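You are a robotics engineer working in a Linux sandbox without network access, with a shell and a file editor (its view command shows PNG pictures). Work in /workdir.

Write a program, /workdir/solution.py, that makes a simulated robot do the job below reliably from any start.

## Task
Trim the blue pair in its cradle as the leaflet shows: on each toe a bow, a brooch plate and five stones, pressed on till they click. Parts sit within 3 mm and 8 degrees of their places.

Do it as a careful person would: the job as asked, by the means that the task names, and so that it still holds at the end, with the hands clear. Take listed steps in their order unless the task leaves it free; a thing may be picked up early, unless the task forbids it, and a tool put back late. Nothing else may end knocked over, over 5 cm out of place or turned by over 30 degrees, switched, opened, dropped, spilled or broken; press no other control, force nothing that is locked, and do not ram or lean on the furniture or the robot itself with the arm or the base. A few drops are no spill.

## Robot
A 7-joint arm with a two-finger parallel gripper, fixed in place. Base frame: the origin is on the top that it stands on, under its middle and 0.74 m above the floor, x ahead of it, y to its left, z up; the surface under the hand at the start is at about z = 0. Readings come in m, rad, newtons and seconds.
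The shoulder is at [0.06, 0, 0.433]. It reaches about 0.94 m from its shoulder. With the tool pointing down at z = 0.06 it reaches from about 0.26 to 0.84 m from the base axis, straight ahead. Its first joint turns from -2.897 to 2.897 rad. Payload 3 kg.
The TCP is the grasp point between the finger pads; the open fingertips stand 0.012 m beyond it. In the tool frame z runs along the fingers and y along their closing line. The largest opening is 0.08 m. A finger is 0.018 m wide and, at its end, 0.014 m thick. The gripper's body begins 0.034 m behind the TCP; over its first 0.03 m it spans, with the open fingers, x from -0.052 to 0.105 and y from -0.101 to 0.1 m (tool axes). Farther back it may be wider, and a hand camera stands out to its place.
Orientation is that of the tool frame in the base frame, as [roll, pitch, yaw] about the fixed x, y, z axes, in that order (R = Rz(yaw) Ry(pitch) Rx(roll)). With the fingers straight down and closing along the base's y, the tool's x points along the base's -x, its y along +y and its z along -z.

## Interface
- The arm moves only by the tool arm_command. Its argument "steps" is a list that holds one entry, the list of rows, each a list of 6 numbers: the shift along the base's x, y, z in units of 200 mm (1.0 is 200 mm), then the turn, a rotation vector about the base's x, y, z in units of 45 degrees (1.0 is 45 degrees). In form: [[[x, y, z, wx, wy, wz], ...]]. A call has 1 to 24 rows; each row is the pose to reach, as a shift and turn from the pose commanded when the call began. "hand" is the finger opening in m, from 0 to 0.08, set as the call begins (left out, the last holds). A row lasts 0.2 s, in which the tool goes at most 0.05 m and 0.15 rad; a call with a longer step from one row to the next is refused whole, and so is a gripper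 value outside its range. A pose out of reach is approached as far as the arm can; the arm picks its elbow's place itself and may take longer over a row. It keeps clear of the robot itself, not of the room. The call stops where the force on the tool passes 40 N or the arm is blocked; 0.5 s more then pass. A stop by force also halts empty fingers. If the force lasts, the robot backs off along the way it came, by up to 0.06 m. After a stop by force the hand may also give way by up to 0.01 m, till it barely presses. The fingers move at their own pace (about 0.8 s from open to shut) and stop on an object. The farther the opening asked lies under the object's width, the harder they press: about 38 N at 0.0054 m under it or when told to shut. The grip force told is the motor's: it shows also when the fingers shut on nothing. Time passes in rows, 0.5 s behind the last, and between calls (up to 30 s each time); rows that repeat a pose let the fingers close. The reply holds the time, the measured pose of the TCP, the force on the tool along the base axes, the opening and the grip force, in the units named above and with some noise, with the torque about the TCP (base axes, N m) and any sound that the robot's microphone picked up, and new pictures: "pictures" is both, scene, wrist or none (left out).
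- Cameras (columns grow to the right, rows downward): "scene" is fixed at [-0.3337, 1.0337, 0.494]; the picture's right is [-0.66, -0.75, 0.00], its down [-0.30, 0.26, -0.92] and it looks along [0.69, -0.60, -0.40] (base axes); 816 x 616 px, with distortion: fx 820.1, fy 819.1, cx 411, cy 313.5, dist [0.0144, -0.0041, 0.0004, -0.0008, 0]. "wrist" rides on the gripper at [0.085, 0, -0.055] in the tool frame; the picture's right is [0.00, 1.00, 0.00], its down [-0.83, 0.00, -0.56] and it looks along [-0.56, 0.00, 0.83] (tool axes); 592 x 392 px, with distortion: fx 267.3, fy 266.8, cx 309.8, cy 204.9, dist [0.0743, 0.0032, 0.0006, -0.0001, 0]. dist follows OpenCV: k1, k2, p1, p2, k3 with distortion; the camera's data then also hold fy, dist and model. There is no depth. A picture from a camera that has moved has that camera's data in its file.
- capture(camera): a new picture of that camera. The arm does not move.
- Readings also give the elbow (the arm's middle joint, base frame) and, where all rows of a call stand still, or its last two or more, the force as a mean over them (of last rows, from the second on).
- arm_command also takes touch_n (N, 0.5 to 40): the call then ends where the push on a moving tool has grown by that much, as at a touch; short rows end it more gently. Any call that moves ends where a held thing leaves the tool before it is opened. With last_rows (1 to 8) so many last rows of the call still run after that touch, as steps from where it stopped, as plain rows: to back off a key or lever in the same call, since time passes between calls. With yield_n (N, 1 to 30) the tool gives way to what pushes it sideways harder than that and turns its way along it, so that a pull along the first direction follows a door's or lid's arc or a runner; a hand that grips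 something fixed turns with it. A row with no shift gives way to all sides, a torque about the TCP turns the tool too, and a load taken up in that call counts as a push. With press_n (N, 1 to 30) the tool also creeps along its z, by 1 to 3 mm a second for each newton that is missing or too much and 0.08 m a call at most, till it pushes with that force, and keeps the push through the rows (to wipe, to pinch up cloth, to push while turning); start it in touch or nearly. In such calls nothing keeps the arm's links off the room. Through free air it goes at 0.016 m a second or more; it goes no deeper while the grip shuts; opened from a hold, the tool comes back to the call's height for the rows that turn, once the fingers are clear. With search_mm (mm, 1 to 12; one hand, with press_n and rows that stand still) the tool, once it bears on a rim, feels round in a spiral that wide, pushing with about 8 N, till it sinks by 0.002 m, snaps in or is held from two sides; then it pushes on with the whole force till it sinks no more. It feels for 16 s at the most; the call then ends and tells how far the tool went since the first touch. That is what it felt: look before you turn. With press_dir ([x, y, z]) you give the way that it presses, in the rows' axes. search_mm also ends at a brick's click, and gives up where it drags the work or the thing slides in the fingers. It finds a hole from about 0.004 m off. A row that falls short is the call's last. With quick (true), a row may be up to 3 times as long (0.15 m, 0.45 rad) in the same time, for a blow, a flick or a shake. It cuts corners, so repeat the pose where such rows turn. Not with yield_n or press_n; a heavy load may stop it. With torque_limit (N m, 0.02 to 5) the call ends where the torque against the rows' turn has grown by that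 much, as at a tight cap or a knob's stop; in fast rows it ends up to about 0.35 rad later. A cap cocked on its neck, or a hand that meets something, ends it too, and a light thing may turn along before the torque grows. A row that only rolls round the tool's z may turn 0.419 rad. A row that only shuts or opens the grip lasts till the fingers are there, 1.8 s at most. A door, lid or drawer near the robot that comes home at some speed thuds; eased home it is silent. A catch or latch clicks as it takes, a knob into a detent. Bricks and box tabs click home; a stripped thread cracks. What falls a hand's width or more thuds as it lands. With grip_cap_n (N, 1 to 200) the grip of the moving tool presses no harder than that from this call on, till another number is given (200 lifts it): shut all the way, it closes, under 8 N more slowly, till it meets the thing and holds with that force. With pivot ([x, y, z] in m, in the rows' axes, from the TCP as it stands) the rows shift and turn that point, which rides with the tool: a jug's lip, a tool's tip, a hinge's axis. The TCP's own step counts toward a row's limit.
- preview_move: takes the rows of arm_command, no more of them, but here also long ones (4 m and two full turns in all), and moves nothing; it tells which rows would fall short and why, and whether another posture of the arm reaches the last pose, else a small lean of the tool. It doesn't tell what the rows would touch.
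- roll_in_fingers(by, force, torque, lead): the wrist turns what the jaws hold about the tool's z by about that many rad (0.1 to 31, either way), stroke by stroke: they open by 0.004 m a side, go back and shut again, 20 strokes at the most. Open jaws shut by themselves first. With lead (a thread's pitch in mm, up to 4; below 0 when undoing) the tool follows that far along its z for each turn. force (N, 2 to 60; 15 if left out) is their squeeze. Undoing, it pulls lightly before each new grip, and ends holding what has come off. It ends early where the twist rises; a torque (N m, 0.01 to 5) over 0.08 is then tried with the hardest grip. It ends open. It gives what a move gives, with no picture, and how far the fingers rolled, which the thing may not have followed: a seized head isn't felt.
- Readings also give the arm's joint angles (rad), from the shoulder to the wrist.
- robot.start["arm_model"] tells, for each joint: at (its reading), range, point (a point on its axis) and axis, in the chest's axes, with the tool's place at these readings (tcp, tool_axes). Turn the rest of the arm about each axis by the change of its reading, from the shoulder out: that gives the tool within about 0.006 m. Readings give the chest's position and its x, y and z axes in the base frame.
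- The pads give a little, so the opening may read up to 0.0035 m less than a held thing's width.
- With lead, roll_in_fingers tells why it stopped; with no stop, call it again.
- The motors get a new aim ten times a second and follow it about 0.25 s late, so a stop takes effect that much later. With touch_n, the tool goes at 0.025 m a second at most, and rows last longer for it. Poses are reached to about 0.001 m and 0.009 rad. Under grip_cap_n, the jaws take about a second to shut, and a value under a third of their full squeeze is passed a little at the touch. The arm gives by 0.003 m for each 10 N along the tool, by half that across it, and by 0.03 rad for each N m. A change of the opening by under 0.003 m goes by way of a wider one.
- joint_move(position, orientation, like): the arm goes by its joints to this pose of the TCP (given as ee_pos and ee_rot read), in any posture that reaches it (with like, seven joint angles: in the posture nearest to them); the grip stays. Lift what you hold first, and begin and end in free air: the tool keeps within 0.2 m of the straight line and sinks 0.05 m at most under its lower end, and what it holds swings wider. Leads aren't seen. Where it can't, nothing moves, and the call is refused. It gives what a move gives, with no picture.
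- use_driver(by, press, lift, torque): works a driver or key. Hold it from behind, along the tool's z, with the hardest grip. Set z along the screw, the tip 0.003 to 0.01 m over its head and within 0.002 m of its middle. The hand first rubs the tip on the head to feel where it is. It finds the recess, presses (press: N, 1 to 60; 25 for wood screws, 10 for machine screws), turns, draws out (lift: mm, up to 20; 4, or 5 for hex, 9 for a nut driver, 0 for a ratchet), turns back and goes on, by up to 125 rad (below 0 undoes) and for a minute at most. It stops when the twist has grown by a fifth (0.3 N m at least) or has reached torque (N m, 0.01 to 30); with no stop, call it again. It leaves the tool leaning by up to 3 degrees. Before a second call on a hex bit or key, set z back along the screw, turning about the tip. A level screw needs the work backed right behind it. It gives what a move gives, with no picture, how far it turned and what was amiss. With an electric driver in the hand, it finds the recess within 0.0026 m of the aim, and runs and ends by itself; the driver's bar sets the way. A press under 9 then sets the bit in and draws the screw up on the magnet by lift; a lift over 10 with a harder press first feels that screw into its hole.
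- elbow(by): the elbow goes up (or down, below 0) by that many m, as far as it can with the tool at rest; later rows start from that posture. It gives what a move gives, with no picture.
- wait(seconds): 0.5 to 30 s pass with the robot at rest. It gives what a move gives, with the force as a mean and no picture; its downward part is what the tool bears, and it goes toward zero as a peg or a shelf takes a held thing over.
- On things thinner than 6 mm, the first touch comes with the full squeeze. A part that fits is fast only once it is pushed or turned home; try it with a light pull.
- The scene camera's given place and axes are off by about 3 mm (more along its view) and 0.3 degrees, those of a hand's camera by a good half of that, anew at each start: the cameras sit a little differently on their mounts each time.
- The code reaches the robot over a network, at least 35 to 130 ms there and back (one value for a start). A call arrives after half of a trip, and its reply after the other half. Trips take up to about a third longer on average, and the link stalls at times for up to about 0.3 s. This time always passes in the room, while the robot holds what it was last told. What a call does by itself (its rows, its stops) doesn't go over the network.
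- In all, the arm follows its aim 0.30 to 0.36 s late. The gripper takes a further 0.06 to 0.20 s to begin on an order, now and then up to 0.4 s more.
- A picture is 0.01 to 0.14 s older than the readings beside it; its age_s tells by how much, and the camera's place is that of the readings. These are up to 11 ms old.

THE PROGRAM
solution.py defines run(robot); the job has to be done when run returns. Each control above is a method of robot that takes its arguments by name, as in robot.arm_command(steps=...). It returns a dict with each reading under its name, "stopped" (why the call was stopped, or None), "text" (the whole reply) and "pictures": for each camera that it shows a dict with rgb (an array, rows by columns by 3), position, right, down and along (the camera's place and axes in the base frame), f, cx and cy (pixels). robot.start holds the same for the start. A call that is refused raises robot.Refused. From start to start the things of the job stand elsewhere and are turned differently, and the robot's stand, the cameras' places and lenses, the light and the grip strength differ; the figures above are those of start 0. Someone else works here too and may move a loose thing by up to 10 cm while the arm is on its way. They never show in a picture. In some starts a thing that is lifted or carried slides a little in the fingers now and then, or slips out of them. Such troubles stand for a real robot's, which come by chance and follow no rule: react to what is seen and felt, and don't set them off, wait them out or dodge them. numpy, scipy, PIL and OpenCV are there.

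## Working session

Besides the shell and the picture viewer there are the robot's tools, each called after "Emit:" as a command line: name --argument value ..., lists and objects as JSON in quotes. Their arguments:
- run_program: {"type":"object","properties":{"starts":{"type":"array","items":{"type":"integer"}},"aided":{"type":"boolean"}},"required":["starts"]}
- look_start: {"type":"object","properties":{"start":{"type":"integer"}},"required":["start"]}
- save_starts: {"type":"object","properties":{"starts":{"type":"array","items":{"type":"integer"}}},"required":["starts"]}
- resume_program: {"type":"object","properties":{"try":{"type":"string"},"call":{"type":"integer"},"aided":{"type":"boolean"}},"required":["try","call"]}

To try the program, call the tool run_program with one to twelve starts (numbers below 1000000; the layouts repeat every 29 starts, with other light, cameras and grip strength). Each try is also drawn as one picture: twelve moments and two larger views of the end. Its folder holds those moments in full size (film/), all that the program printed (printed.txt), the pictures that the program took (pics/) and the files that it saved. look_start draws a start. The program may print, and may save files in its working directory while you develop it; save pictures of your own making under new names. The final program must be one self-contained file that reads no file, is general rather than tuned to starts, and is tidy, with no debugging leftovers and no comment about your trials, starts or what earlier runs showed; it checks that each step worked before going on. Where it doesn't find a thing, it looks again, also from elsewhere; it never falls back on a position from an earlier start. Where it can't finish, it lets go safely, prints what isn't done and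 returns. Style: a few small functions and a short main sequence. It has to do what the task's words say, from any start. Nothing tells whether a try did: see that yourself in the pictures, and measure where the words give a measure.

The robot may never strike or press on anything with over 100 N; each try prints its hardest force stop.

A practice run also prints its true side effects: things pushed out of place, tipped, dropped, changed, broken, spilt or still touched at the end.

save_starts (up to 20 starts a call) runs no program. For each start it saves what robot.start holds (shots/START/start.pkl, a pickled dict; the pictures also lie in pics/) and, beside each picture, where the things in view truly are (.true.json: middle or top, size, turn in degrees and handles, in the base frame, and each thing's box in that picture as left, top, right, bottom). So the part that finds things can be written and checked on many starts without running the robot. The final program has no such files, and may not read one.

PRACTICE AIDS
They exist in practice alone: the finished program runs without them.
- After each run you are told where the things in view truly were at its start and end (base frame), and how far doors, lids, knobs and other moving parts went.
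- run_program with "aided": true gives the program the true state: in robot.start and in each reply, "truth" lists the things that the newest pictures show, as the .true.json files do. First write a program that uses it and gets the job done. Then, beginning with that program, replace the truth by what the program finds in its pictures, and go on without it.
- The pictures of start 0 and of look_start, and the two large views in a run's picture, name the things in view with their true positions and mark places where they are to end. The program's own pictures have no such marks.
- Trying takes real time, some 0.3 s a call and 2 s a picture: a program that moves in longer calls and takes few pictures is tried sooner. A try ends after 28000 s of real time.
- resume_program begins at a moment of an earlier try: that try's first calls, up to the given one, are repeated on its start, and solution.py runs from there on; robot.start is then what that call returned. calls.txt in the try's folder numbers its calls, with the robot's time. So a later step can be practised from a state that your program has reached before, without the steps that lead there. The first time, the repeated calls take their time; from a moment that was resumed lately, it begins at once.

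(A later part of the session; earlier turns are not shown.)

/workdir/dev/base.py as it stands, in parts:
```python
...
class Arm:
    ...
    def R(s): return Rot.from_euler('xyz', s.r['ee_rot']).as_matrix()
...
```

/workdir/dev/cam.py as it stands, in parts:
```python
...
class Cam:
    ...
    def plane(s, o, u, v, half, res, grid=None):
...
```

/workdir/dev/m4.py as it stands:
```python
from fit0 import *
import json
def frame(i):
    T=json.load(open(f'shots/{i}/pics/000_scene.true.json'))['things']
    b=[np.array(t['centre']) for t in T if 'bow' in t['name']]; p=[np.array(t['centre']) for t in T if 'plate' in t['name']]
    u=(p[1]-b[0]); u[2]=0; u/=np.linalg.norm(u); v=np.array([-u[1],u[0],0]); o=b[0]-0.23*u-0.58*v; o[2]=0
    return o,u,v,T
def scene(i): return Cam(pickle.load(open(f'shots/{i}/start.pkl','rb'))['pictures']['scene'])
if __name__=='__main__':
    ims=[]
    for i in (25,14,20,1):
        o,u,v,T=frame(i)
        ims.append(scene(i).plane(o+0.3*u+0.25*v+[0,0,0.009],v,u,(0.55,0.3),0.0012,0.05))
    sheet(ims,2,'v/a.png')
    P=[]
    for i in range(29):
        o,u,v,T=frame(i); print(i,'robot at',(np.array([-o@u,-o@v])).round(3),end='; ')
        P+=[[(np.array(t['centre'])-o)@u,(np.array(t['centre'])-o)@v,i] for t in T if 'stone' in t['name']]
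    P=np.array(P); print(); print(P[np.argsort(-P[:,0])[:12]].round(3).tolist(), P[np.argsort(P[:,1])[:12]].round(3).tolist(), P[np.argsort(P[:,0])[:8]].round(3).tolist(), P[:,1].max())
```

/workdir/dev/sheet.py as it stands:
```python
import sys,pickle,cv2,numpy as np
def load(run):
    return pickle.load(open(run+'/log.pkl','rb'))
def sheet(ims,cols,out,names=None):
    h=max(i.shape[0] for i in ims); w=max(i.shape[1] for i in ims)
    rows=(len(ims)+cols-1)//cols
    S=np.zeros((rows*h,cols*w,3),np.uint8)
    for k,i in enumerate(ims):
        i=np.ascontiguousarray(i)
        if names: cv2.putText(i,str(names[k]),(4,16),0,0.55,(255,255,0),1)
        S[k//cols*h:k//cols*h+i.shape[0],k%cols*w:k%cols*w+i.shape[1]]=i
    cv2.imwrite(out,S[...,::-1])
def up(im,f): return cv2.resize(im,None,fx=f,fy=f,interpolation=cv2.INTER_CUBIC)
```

View /workdir/v/g0.png

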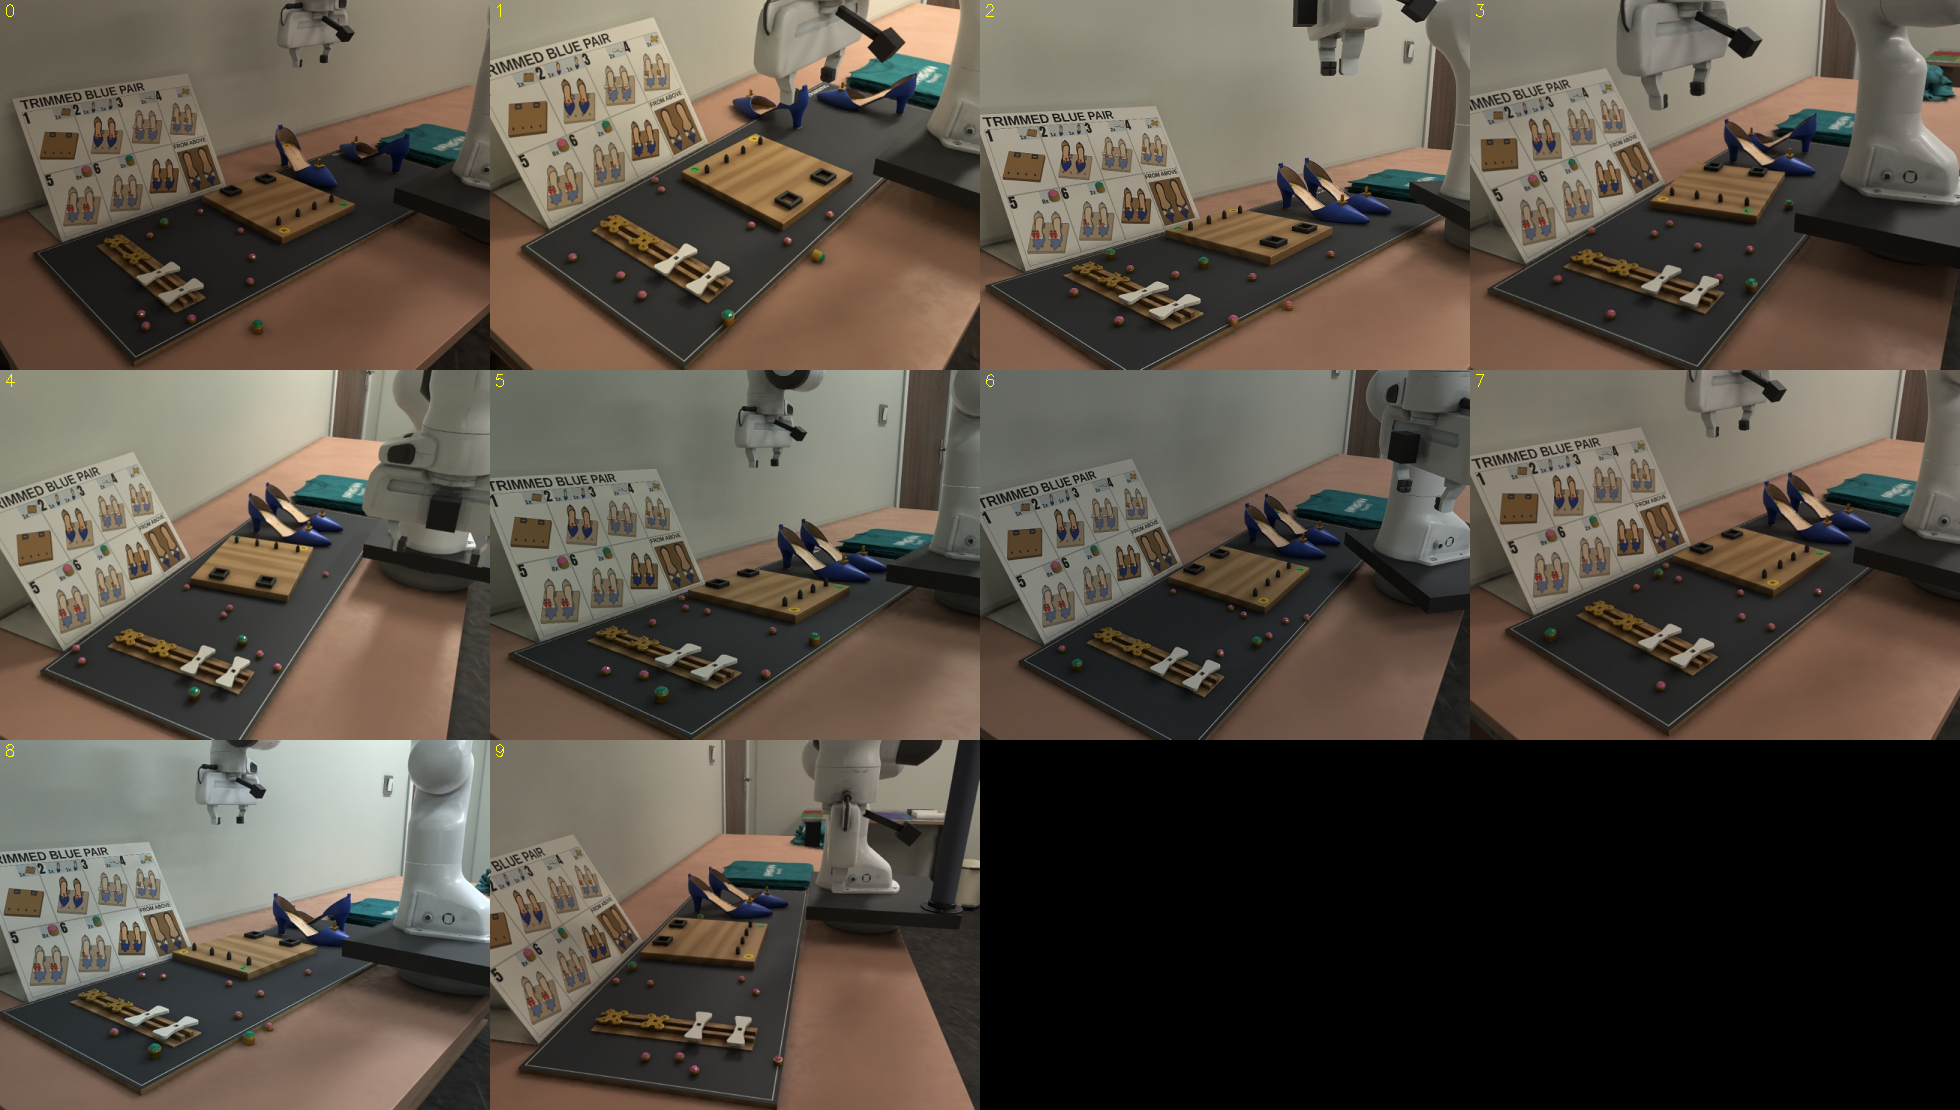

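View /workdir/v/g1.png

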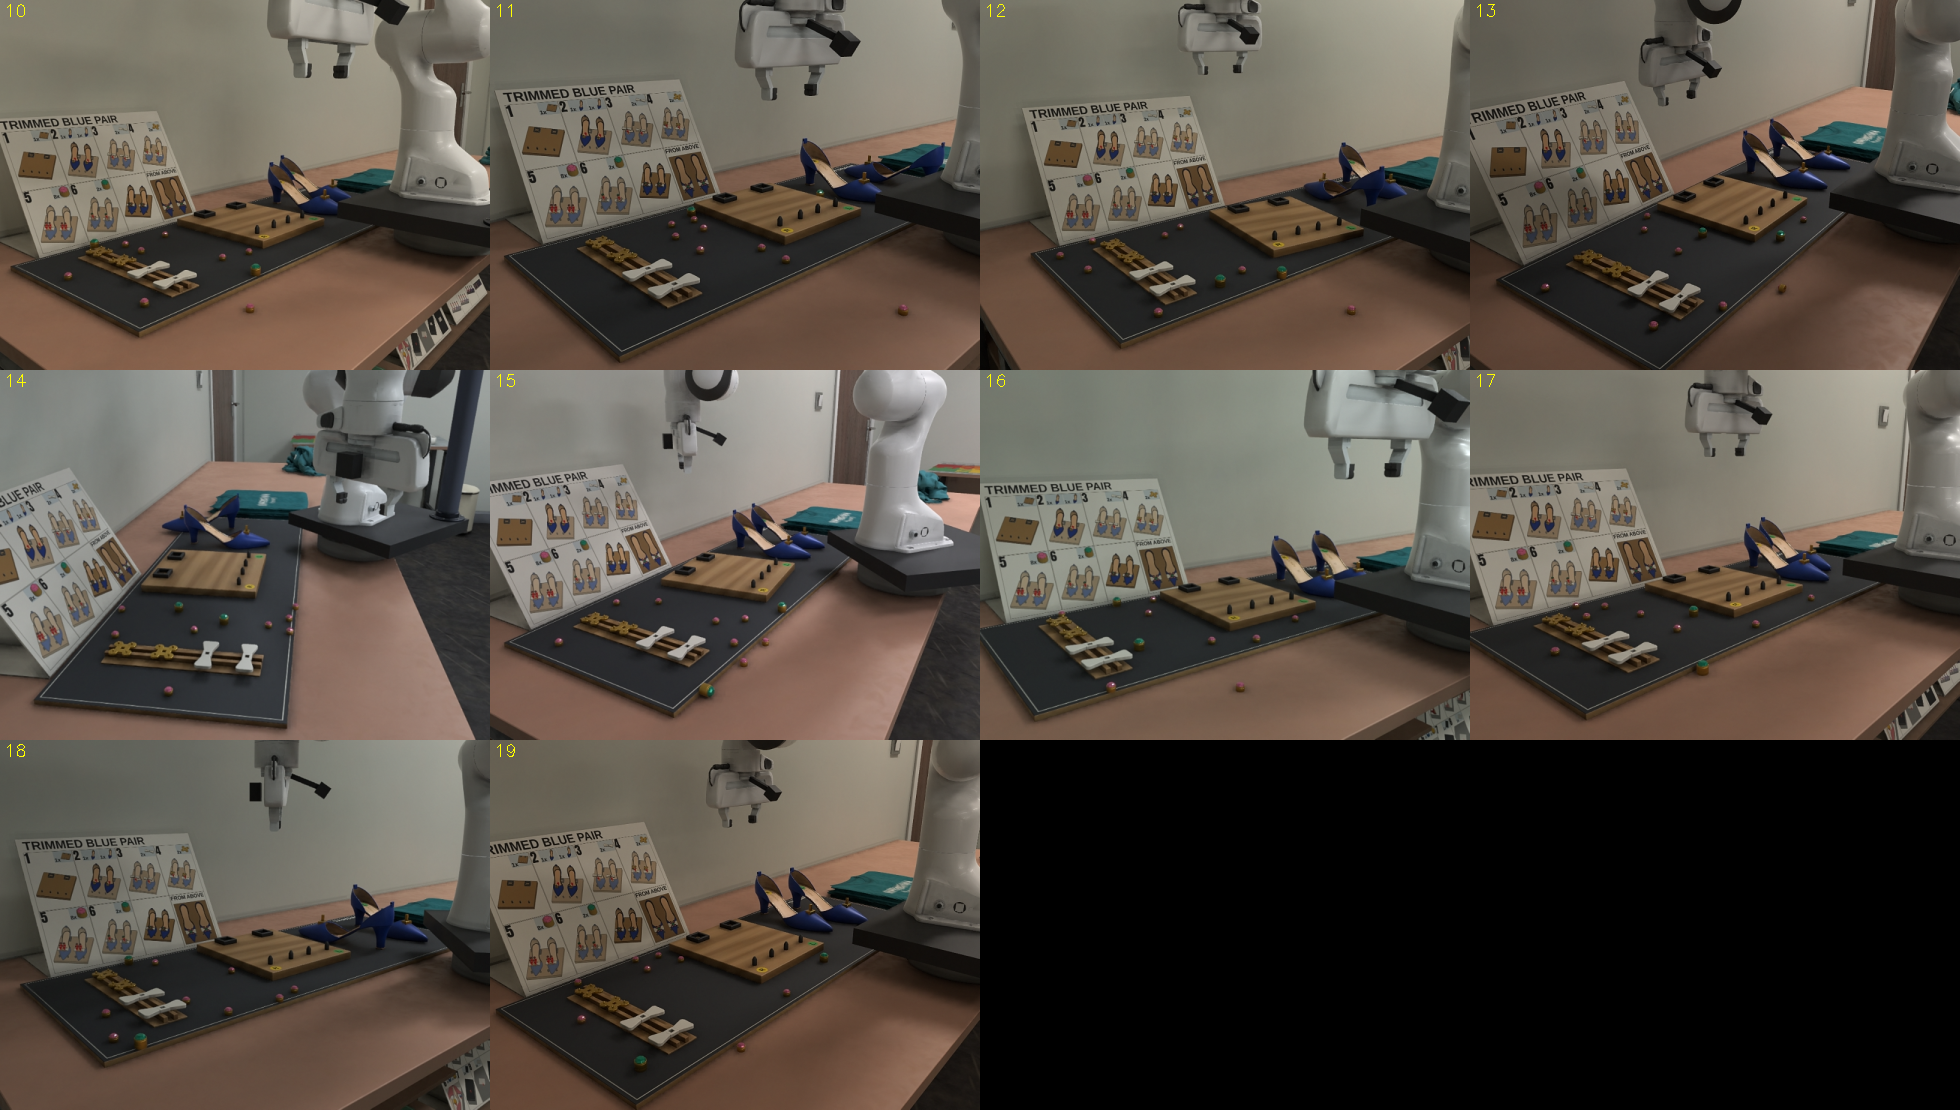

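View /workdir/v/g2.png

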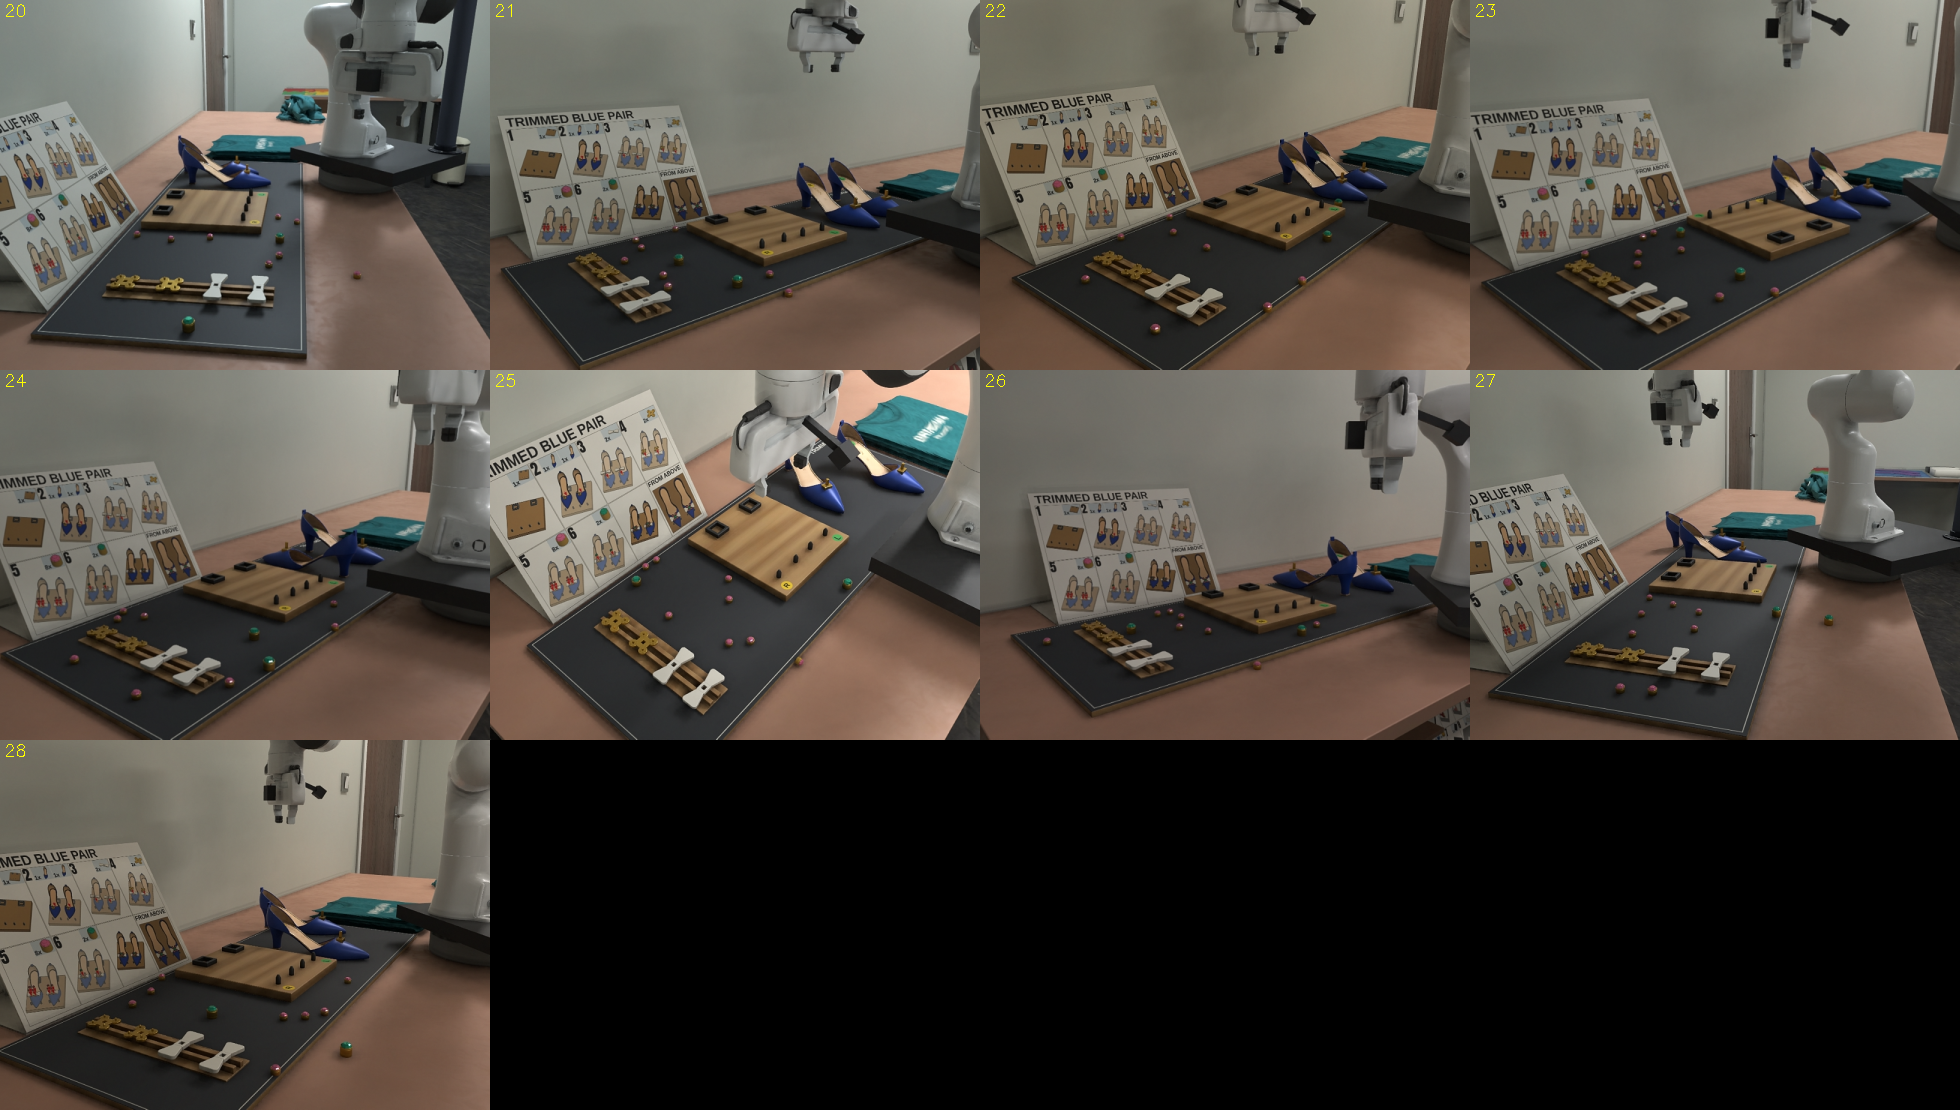

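```bash
cd /workdir; cat > dev/s2.py <<'E'
from sheet import *
for k,r in enumerate(['runs/004_start7','runs/006_start22']):
    L=load(r); L=[l for l in L if 'wrist' in l[1]['pictures']]
    print([(i,l[0],l[1]['ee_pos']) for i,l in enumerate(L)])
    sheet([l[1]['pictures']['wrist']['rgb'] for l in L],4,f'v/g{k}.png',[f'{i} {l[0]}' for i,l in enumerate(L)])
E
python3 dev/s2.py; cat dev/e4.py
```

```text
[(0, 'cradle', [0.35, 0.2199, 0.2118]), (1, 'cradle', [0.3742, 0.1944, 0.2114]), (2, 'cradle', [0.4002, 0.2204, 0.2118]), (3, 'shoes', [0.3356, -0.05, 0.2452]), (4, 'shoes', [0.3704, -0.0652, 0.2446]), (5, 'side', [0.3697, 0.0676, 0.1406]), (6, 'post', [0.3269, -0.0435, 0.1089]), (7, 'post', [0.361, -0.0001, 0.1094]), (8, 'post', [0.3151, 0.0433, 0.1107]), (9, 'post', [0.3114, 0.0353, 0.191]), (10, 'plate', [0.4067, 0.5789, 0.0588]), (11, 'plate', [0.3749, 0.6352, 0.0604]), (12, 'plate', [0.3168, 0.5806, 0.0602]), (13, 'bow', [0.2838, 0.581, 0.059]), (14, 'bow', [0.2304, 0.6356, 0.0601]), (15, 'bow', [0.1758, 0.5778, 0.0592]), (16, 'stone', [0.2886, 0.4363, 0.0459]), (17, 'stone', [0.2448, 0.4806, 0.0469]), (18, 'stone', [0.1981, 0.4365, 0.0466]), (19, 'shut', [0.1982, 0.4365, 0.0465])]
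[(0, 'bow shut', [0.297, 0.5795, 0.0332]), (1, 'bow hover', [0.3152, 0.2768, 0.1102]), (2, 'bow searched', [0.3156, 0.2764, 0.0842]), (3, 'bow done', [0.3156, 0.2768, 0.1145]), (4, 'plate shut', [0.3728, 0.5791, 0.0344]), (5, 'plate hover', [0.3168, 0.2768, 0.1048]), (6, 'plate searched', [0.3171, 0.278, 0.0869]), (7, 'plate done', [0.3184, 0.2771, 0.116]), (8, 'pink shut', [0.362, 0.4244, 0.0214]), (9, 'pink hover', [0.3243, 0.2884, 0.1045]), (10, 'pink searched', [0.3277, 0.2904, 0.0929]), (11, 'pink done', [0.3282, 0.2887, 0.1228])]
def run(robot):
    a = Arm(robot)
    H = 0.16
    def over(p, R, z, **kw):
        if np.linalg.norm(a.cp[:2] - p[:2]) > 0.03:
            a.go([a.cp[0], a.cp[1], H]); a.go([p[0], p[1], H], R, hand=kw.pop('hand', None) or a.r['grip_width'] if a.r['grip_force'] < 5 else 0.0)
        a.go([p[0], p[1], z], R, **kw)
    def truth(n):
        print('   ', [(t['name'], t['centre'], t['yaw'], t['tilt']) for t in a.r.get('truth', []) if np.hypot(t['centre'][0] - 0.33, t['centre'][1] - 0.276) < 0.05 and 'cradle' not in t['name']])
    post = np.array([0.315, 0.276])
    def cycle(nm, src, R, zt, hand, dst, R2, z2, off):
        over(src, R, zt + 0.02, hand=hand, tag=nm + ' pre')
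        a.go([*src, zt - 0.004], R, touch_n=2, step=0.005, tag='touch')
        a.go(a.cp + [0, 0, 0.001], R, hand=0.0, hold=3, tag='shut', name=nm + ' shut')
        over(dst + off, R2, z2 + 0.006, tag='hover', name=nm + ' hover'); truth(nm)
        a.go([*(dst + off), z2 - 0.012], R2, touch_n=2, step=0.003, tag='touch')
        a.cmd([[0] * 6] * 3, press_n=15, search_mm=4, name=nm + ' searched'); a.show('search'); truth(nm)
        a.go(a.cp, R2, hand=hand, hold=2, tag='open')
        a.go(a.cp + [0, 0, 0.03], R2, name=nm + ' done', pictures='both'); truth(nm)
    R = tool(np.pi / 2)
    cycle('bow', np.array([0.298, 0.58]), R, 0.033, 0.03, post, R, 0.0865 + 0.013, [0.001, 0.001])
    cycle('plate', np.array([0.373, 0.58]), R, 0.033, 0.055, post, R, 0.0865 + 0.013, [-0.001, 0.001])
    R = tool(np.pi / 4)
    cycle('pink', np.array([0.359, 0.426]), R, 0.021, 0.022, post + [0.012, 0.012], R, 0.085 + 0.013, [0.0, 0.0])
    a.save()
```

View /workdir/v/g0.png

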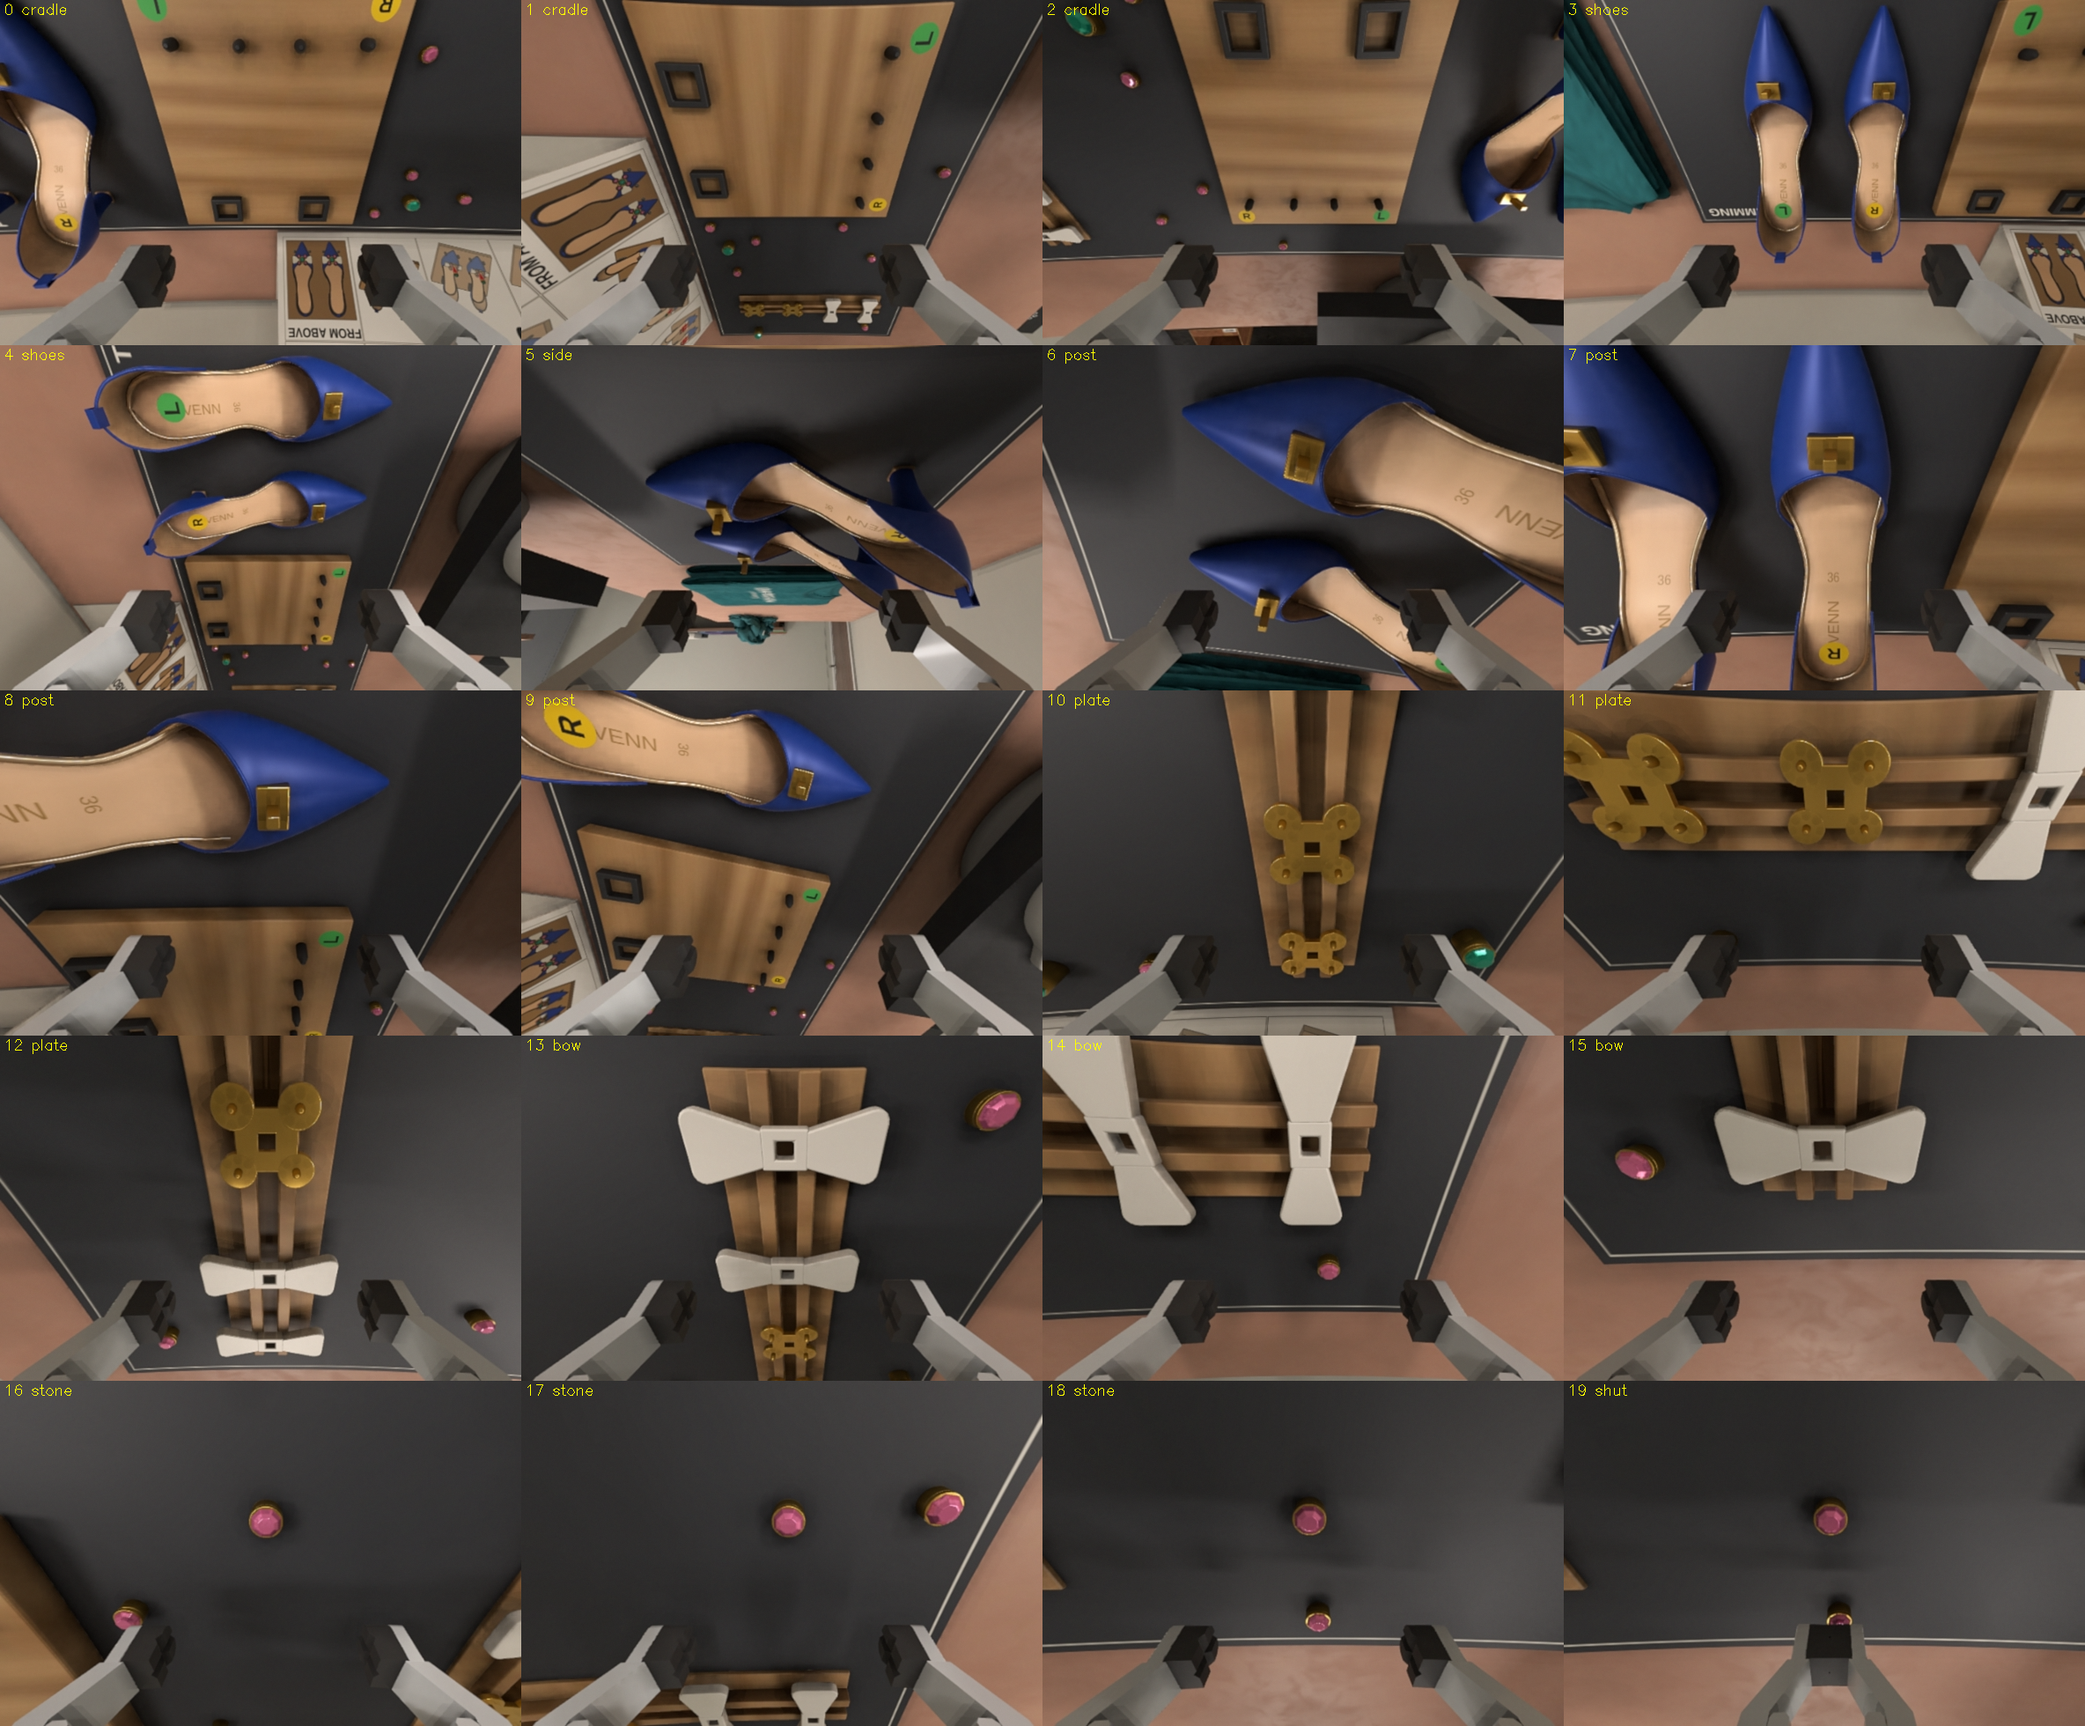

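View /workdir/v/g1.png

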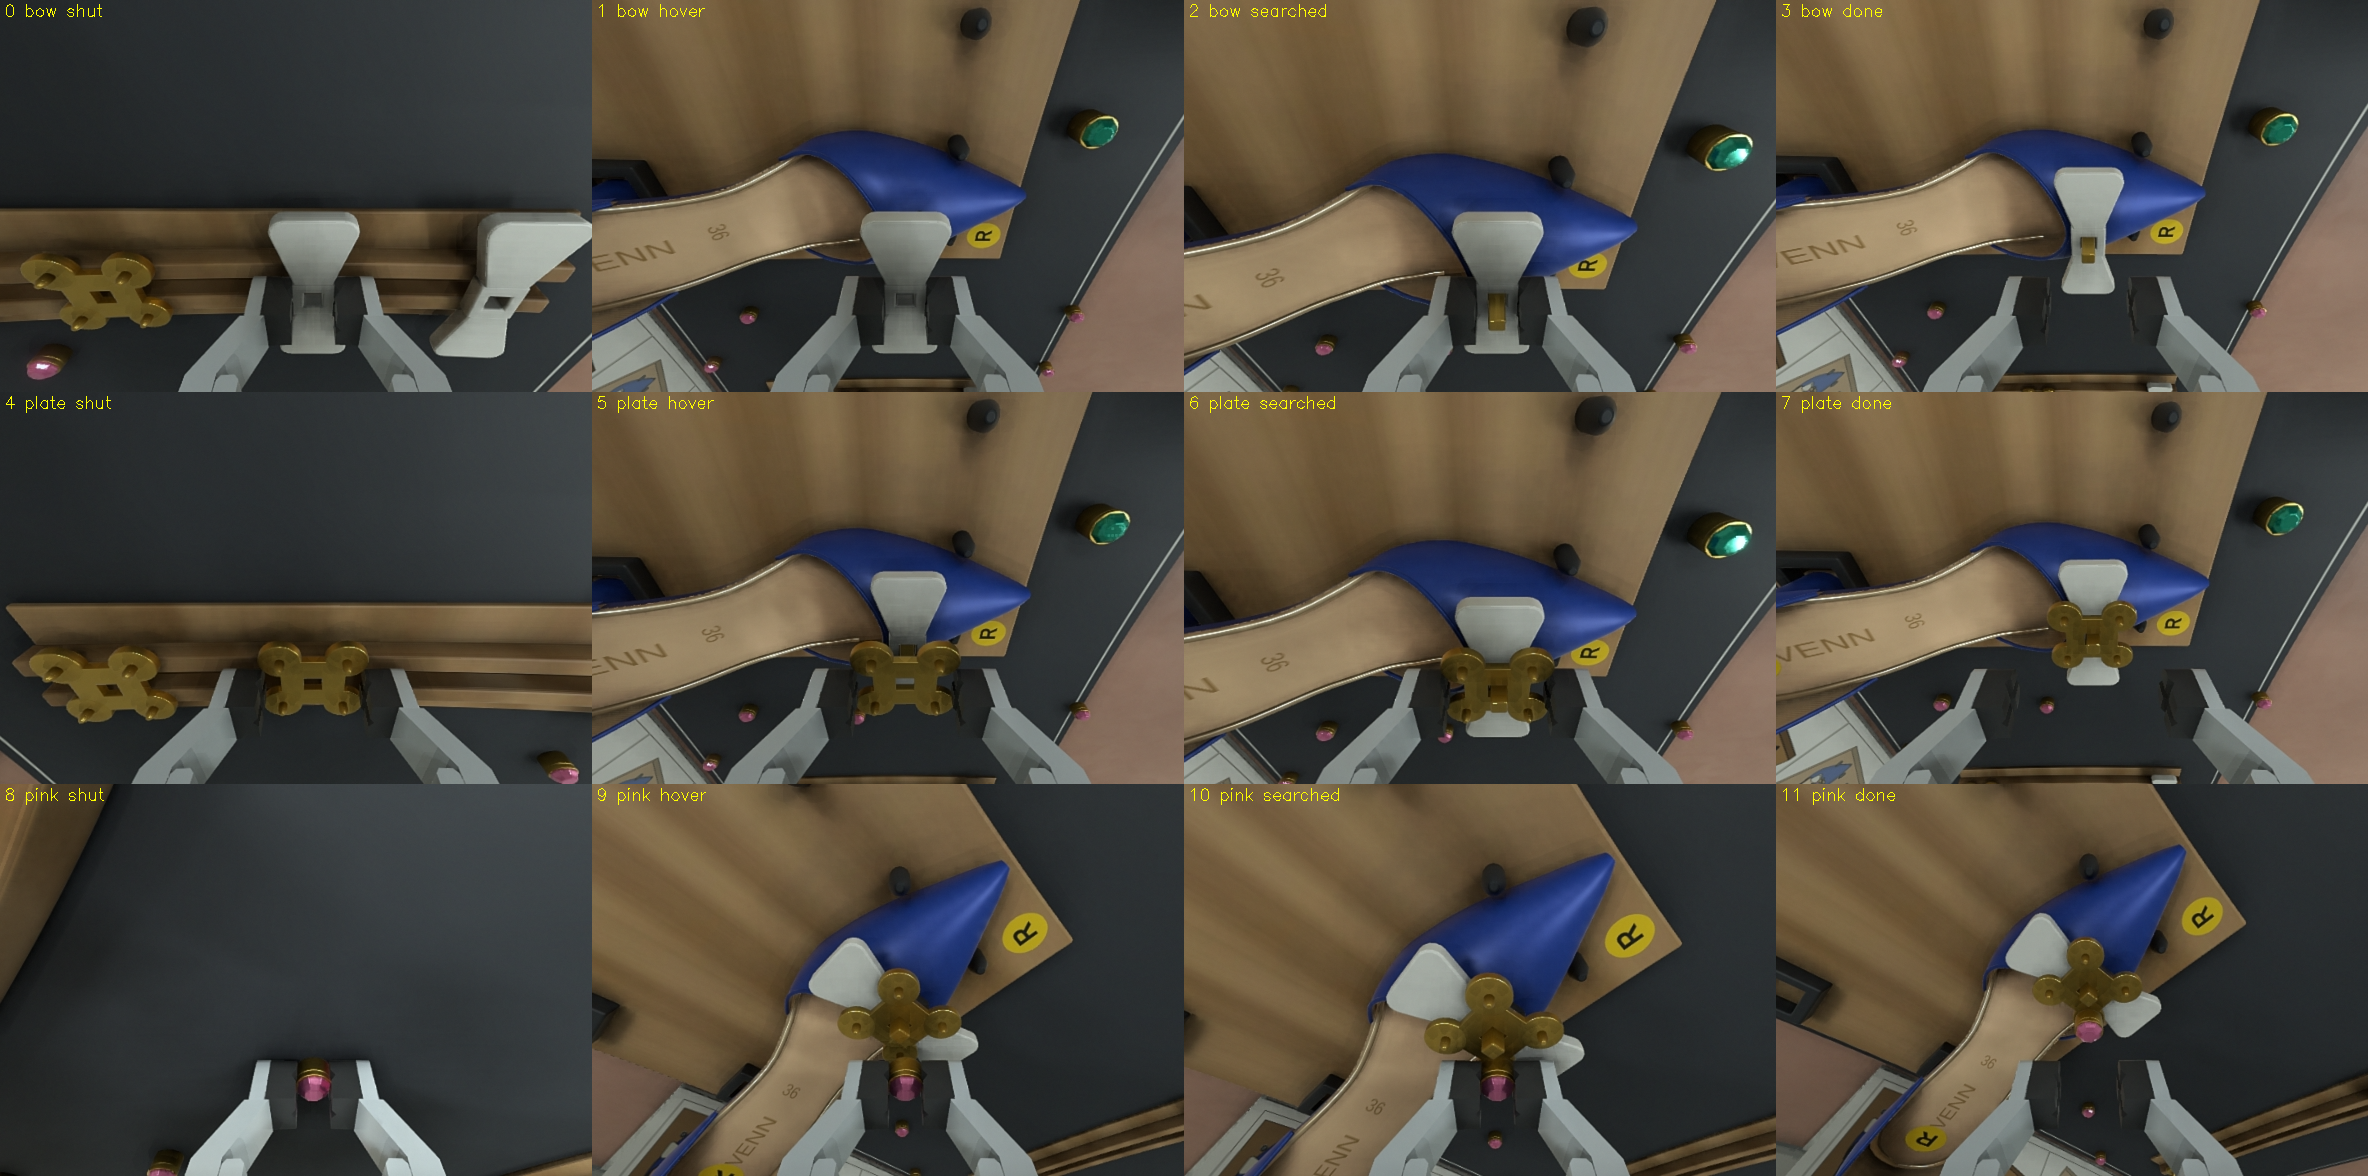

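```bash
cd /workdir; cat > dev/s3.py <<'E'
from m4 import *
s=pickle.load(open('shots/0/start.pkl','rb')); print(s['arm_model']); print(s.keys()); print({k:v for k,v in s['pictures']['wrist'].items() if k!='rgb'})
for i in range(29):
    o,u,v,T=frame(i); s=pickle.load(open(f'shots/{i}/start.pkl','rb'))
    J=s['arm_model']['joints'] if 'joints' in s['arm_model'] else None
    S=np.array([0.06,0])
    rr=lambda t:np.hypot(*(np.array(t['centre'][:2])-S))
    az=lambda t:np.degrees(np.arctan2(t['centre'][1],t['centre'][0]-0.06))
    rel=lambda t:int((t['yaw']+90-az(t)+135)%360-135)
    st=sorted(rr(t) for t in T if 'stone' in t['name'])
    print(i,np.round(J[1]['point'],3) if J else '', 'stones',np.round(st[:2],3),np.round(st[-2:],3),'plate',np.round([rr(t) for t in T if 'plate' in t['name'] or 'bow' in t['name']][1:],3),[(t['name'][5],round(rr(t),2),rel(t)) for t in T if 'shoe' in t['name']])
ims=[]
for i in (15,18,26,23,1,10):
    s=pickle.load(open(f'shots/{i}/start.pkl','rb')); c=scene(i); R=Rot.from_euler('xyz',s['ee_rot']).as_matrix(); p=np.array(s['ee_pos'])
    if i in (1,10): ims.append(c.plane(p-0.08*R[:,2],R[:,1],R[:,2],(0.13,0.11),0.0005,0.01))
    else: ims.append(c.plane(p-0.08*R[:,2],R[:,0],R[:,2],(0.13,0.11),0.0005,0.01))
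    print(i,((c.pos-p)@R).round(2))
sheet([np.clip(i*1.5,0,255).astype(np.uint8) for i in ims],3,'v/a.png')
E
python3 dev/s3.py
```

```text
{'at': [0.32899, -0.20316, 0.03787, 2.64784, 0.01204, 0.69674, 0.35657], 'range': [[-2.86234, 2.86234], [-1.72788, 1.72788], [-2.86234, 2.86234], [0.10472, 3.03687], [-2.86234, 2.86234], [-0.57596, 3.12414], [-3.64774, 2.07694]], 'point': [[0.06, 0.0, 0.0], [0.06, 0.0, 0.0], [-0.0004, -0.0206, 0.3095], [0.075, 0.0084, 0.3262], [0.3649, 0.1176, 0.0846], [0.3649, 0.1176, 0.0846], [0.4473, 0.1483, -0.0224]], 'axis': [[0.0, 0.0, 1.0], [-0.323, 0.9464, 0.0], [-0.191, -0.0652, 0.9794], [-0.3579, 0.9337, -0.0076], [0.6013, 0.2242, -0.7669], [-0.3493, 0.937, 0.0], [0.0, 0.0, -1.0]], 'slides': [False, False, False, False, False, False, False], 'tcp': [0.4473, 0.1483, -0.1224], 'tool_axes': [[-1.0, -0.0003, 0.0], [-0.0003, 1.0, 0.0], [0.0, 0.0, -1.0]]}
dict_keys(['stopped', 'text', 't', 'ee_pos', 'ee_rot', 'wrist_force', 'wrist_torque', 'grip_width', 'grip_force', 'joint angles', 'elbow', 'chest position', 'chest axes', 'pictures', 'arm_model'])
{'position': array([0.36, 0.15, 0.37]), 'right': array([-0.,  1., -0.]), 'down': array([0.83, 0.  , 0.56]), 'along': array([ 0.56, -0.  , -0.83]), 'f': 267.3, 'cx': 309.8, 'cy': 204.9, 'fy': 266.8, 'dist': array([ 0.07,  0.  ,  0.  , -0.  ,  0.  ]), 'model': 'radial', 'age_s': 0.041}
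0  stones [0.54 0.55] [0.77 0.78] plate [0.75 0.72 0.78] [('c', np.float64(0.45), -45), ('l', np.float64(0.36), 3), ('r', np.float64(0.43), 150)]
1  stones [0.33 0.42] [0.71 0.77] plate [0.66 0.63 0.7 ] [('c', np.float64(0.4), 132), ('l', np.float64(0.35), 43), ('r', np.float64(0.46), -10)]
2  stones [0.33 0.51] [0.74 0.78] plate [0.72 0.69 0.76] [('c', np.float64(0.45), 143), ('l', np.float64(0.33), 189), ('r', np.float64(0.33), 170)]
3  stones [0.27 0.34] [0.54 0.59] plate [0.49 0.45 0.54] [('c', np.float64(0.34), -80), ('l', np.float64(0.5), 54), ('r', np.float64(0.37), 212)]
4  stones [0.23 0.48] [0.77 0.78] plate [0.64 0.6  0.69] [('c', np.float64(0.4), 77), ('l', np.float64(0.41), 205), ('r', np.float64(0.37), 189)]
5  stones [0.46 0.49] [0.73 0.78] plate [0.7  0.67 0.74] [('c', np.float64(0.41), -40), ('l', np.float64(0.31), 191), ('r', np.float64(0.31), 170)]
6  stones [0.29 0.34] [0.53 0.76] plate [0.63 0.59 0.67] [('c', np.float64(0.38), -28), ('l', np.float64(0.36), 205), ('r', np.float64(0.33), 187)]
7  stones [0.3  0.44] [0.62 0.68] plate [0.66 0.63 0.7 ] [('c', np.float64(0.38), -34), ('l', np.float64(0.33), 200), ('r', np.float64(0.31), 180)]
8  stones [0.27 0.41] [0.66 0.68] plate [0.66 0.63 0.7 ] [('c', np.float64(0.4), -118), ('l', np.float64(0.42), 23), ('r', np.float64(0.31), 191)]
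9  stones [0.49 0.52] [0.76 0.77] plate [0.7  0.67 0.74] [('c', np.float64(0.41), -40), ('l', np.float64(0.28), 188), ('r', np.float64(0.31), 170)]
10  stones [0.42 0.48] [0.71 0.75] plate [0.66 0.63 0.7 ] [('c', np.float64(0.38), -34), ('l', np.float64(0.39), 202), ('r', np.float64(0.31), 180)]
11  stones [0.33 0.38] [0.57 0.58] plate [0.66 0.63 0.7 ] [('c', np.float64(0.38), -34), ('l', np.float64(0.34), 42), ('r', np.float64(0.31), 180)]
12  stones [0.39 0.47] [0.74 0.79] plate [0.66 0.63 0.7 ] [('c', np.float64(0.36), -46), ('l', np.float64(0.37), 200), ('r', np.float64(0.33), 1)]
13  stones [0.24 0.44] [0.67 0.78] plate [0.66 0.63 0.7 ] [('c', np.float64(0.38), -34), ('l', np.float64(0.36), 212), ('r', np.float64(0.31), 180)]
14  stones [0.39 0.44] [0.69 0.74] plate [0.67 0.64 0.71] [('c', np.float64(0.4), -34), ('l', np.float64(0.45), 27), ('r', np.float64(0.33), 178)]
15  stones [0.33 0.41] [0.63 0.74] plate [0.63 0.59 0.67] [('c', np.float64(0.37), -21), ('l', np.float64(0.36), 205), ('r', np.float64(0.33), 187)]
16  stones [0.29 0.39] [0.66 0.75] plate [0.7  0.67 0.74] [('c', np.float64(0.41), -40), ('l', np.float64(0.32), 182), ('r', np.float64(0.31), 170)]
17  stones [0.28 0.46] [0.75 0.8 ] plate [0.75 0.72 0.78] [('c', np.float64(0.45), -45), ('l', np.float64(0.35), 175), ('r', np.float64(0.32), 162)]
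18  stones [0.42 0.46] [0.75 0.75] plate [0.72 0.69 0.76] [('c', np.float64(0.43), -39), ('l', np.float64(0.3), 193), ('r', np.float64(0.31), 0)]
19  stones [0.41 0.56] [0.76 0.76] plate [0.7  0.67 0.74] [('c', np.float64(0.41), -40), ('l', np.float64(0.31), 191), ('r', np.float64(0.35), 168)]
20  stones [0.34 0.35] [0.59 0.63] plate [0.72 0.69 0.76] [('c', np.float64(0.43), -39), ('l', np.float64(0.37), 182), ('r', np.float64(0.33), 170)]
21  stones [0.47 0.48] [0.71 0.72] plate [0.75 0.72 0.78] [('c', np.float64(0.45), -45), ('l', np.float64(0.31), 182), ('r', np.float64(0.32), 162)]
22  stones [0.23 0.43] [0.68 0.74] plate [0.66 0.63 0.7 ] [('c', np.float64(0.38), -34), ('l', np.float64(0.33), 200), ('r', np.float64(0.31), 180)]
23  stones [0.48 0.57] [0.66 0.75] plate [0.72 0.69 0.76] [('c', np.float64(0.4), 135), ('l', np.float64(0.34), 191), ('r', np.float64(0.33), 170)]
24  stones [0.26 0.32] [0.69 0.74] plate [0.66 0.63 0.7 ] [('c', np.float64(0.38), -34), ('l', np.float64(0.33), 200), ('r', np.float64(0.33), -2)]
25  stones [0.25 0.44] [0.62 0.64] plate [0.66 0.63 0.7 ] [('c', np.float64(0.38), -34), ('l', np.float64(0.31), 213), ('r', np.float64(0.36), 160)]
26  stones [0.32 0.36] [0.64 0.83] plate [0.72 0.69 0.76] [('c', np.float64(0.43), -39), ('l', np.float64(0.36), 187), ('r', np.float64(0.39), 3)]
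27  stones [0.34 0.47] [0.71 0.73] plate [0.67 0.64 0.71] [('c', np.float64(0.34), -30), ('l', np.float64(0.43), 193), ('r', np.float64(0.33), 178)]
28  stones [0.38 0.53] [0.73 0.78] plate [0.81 0.78 0.84] [('c', np.float64(0.5), -48), ('l', np.float64(0.4), 186), ('r', np.float64(0.34), 151)]
15 [-0.15  1.16 -0.13]
18 [ 0.05  1.04 -0.03]
26 [-0.13  0.72 -0.03]
23 [-0.16  1.02 -0.02]
1 [ 0.32  0.54 -0.24]
10 [0.37 0.58 0.02]
```

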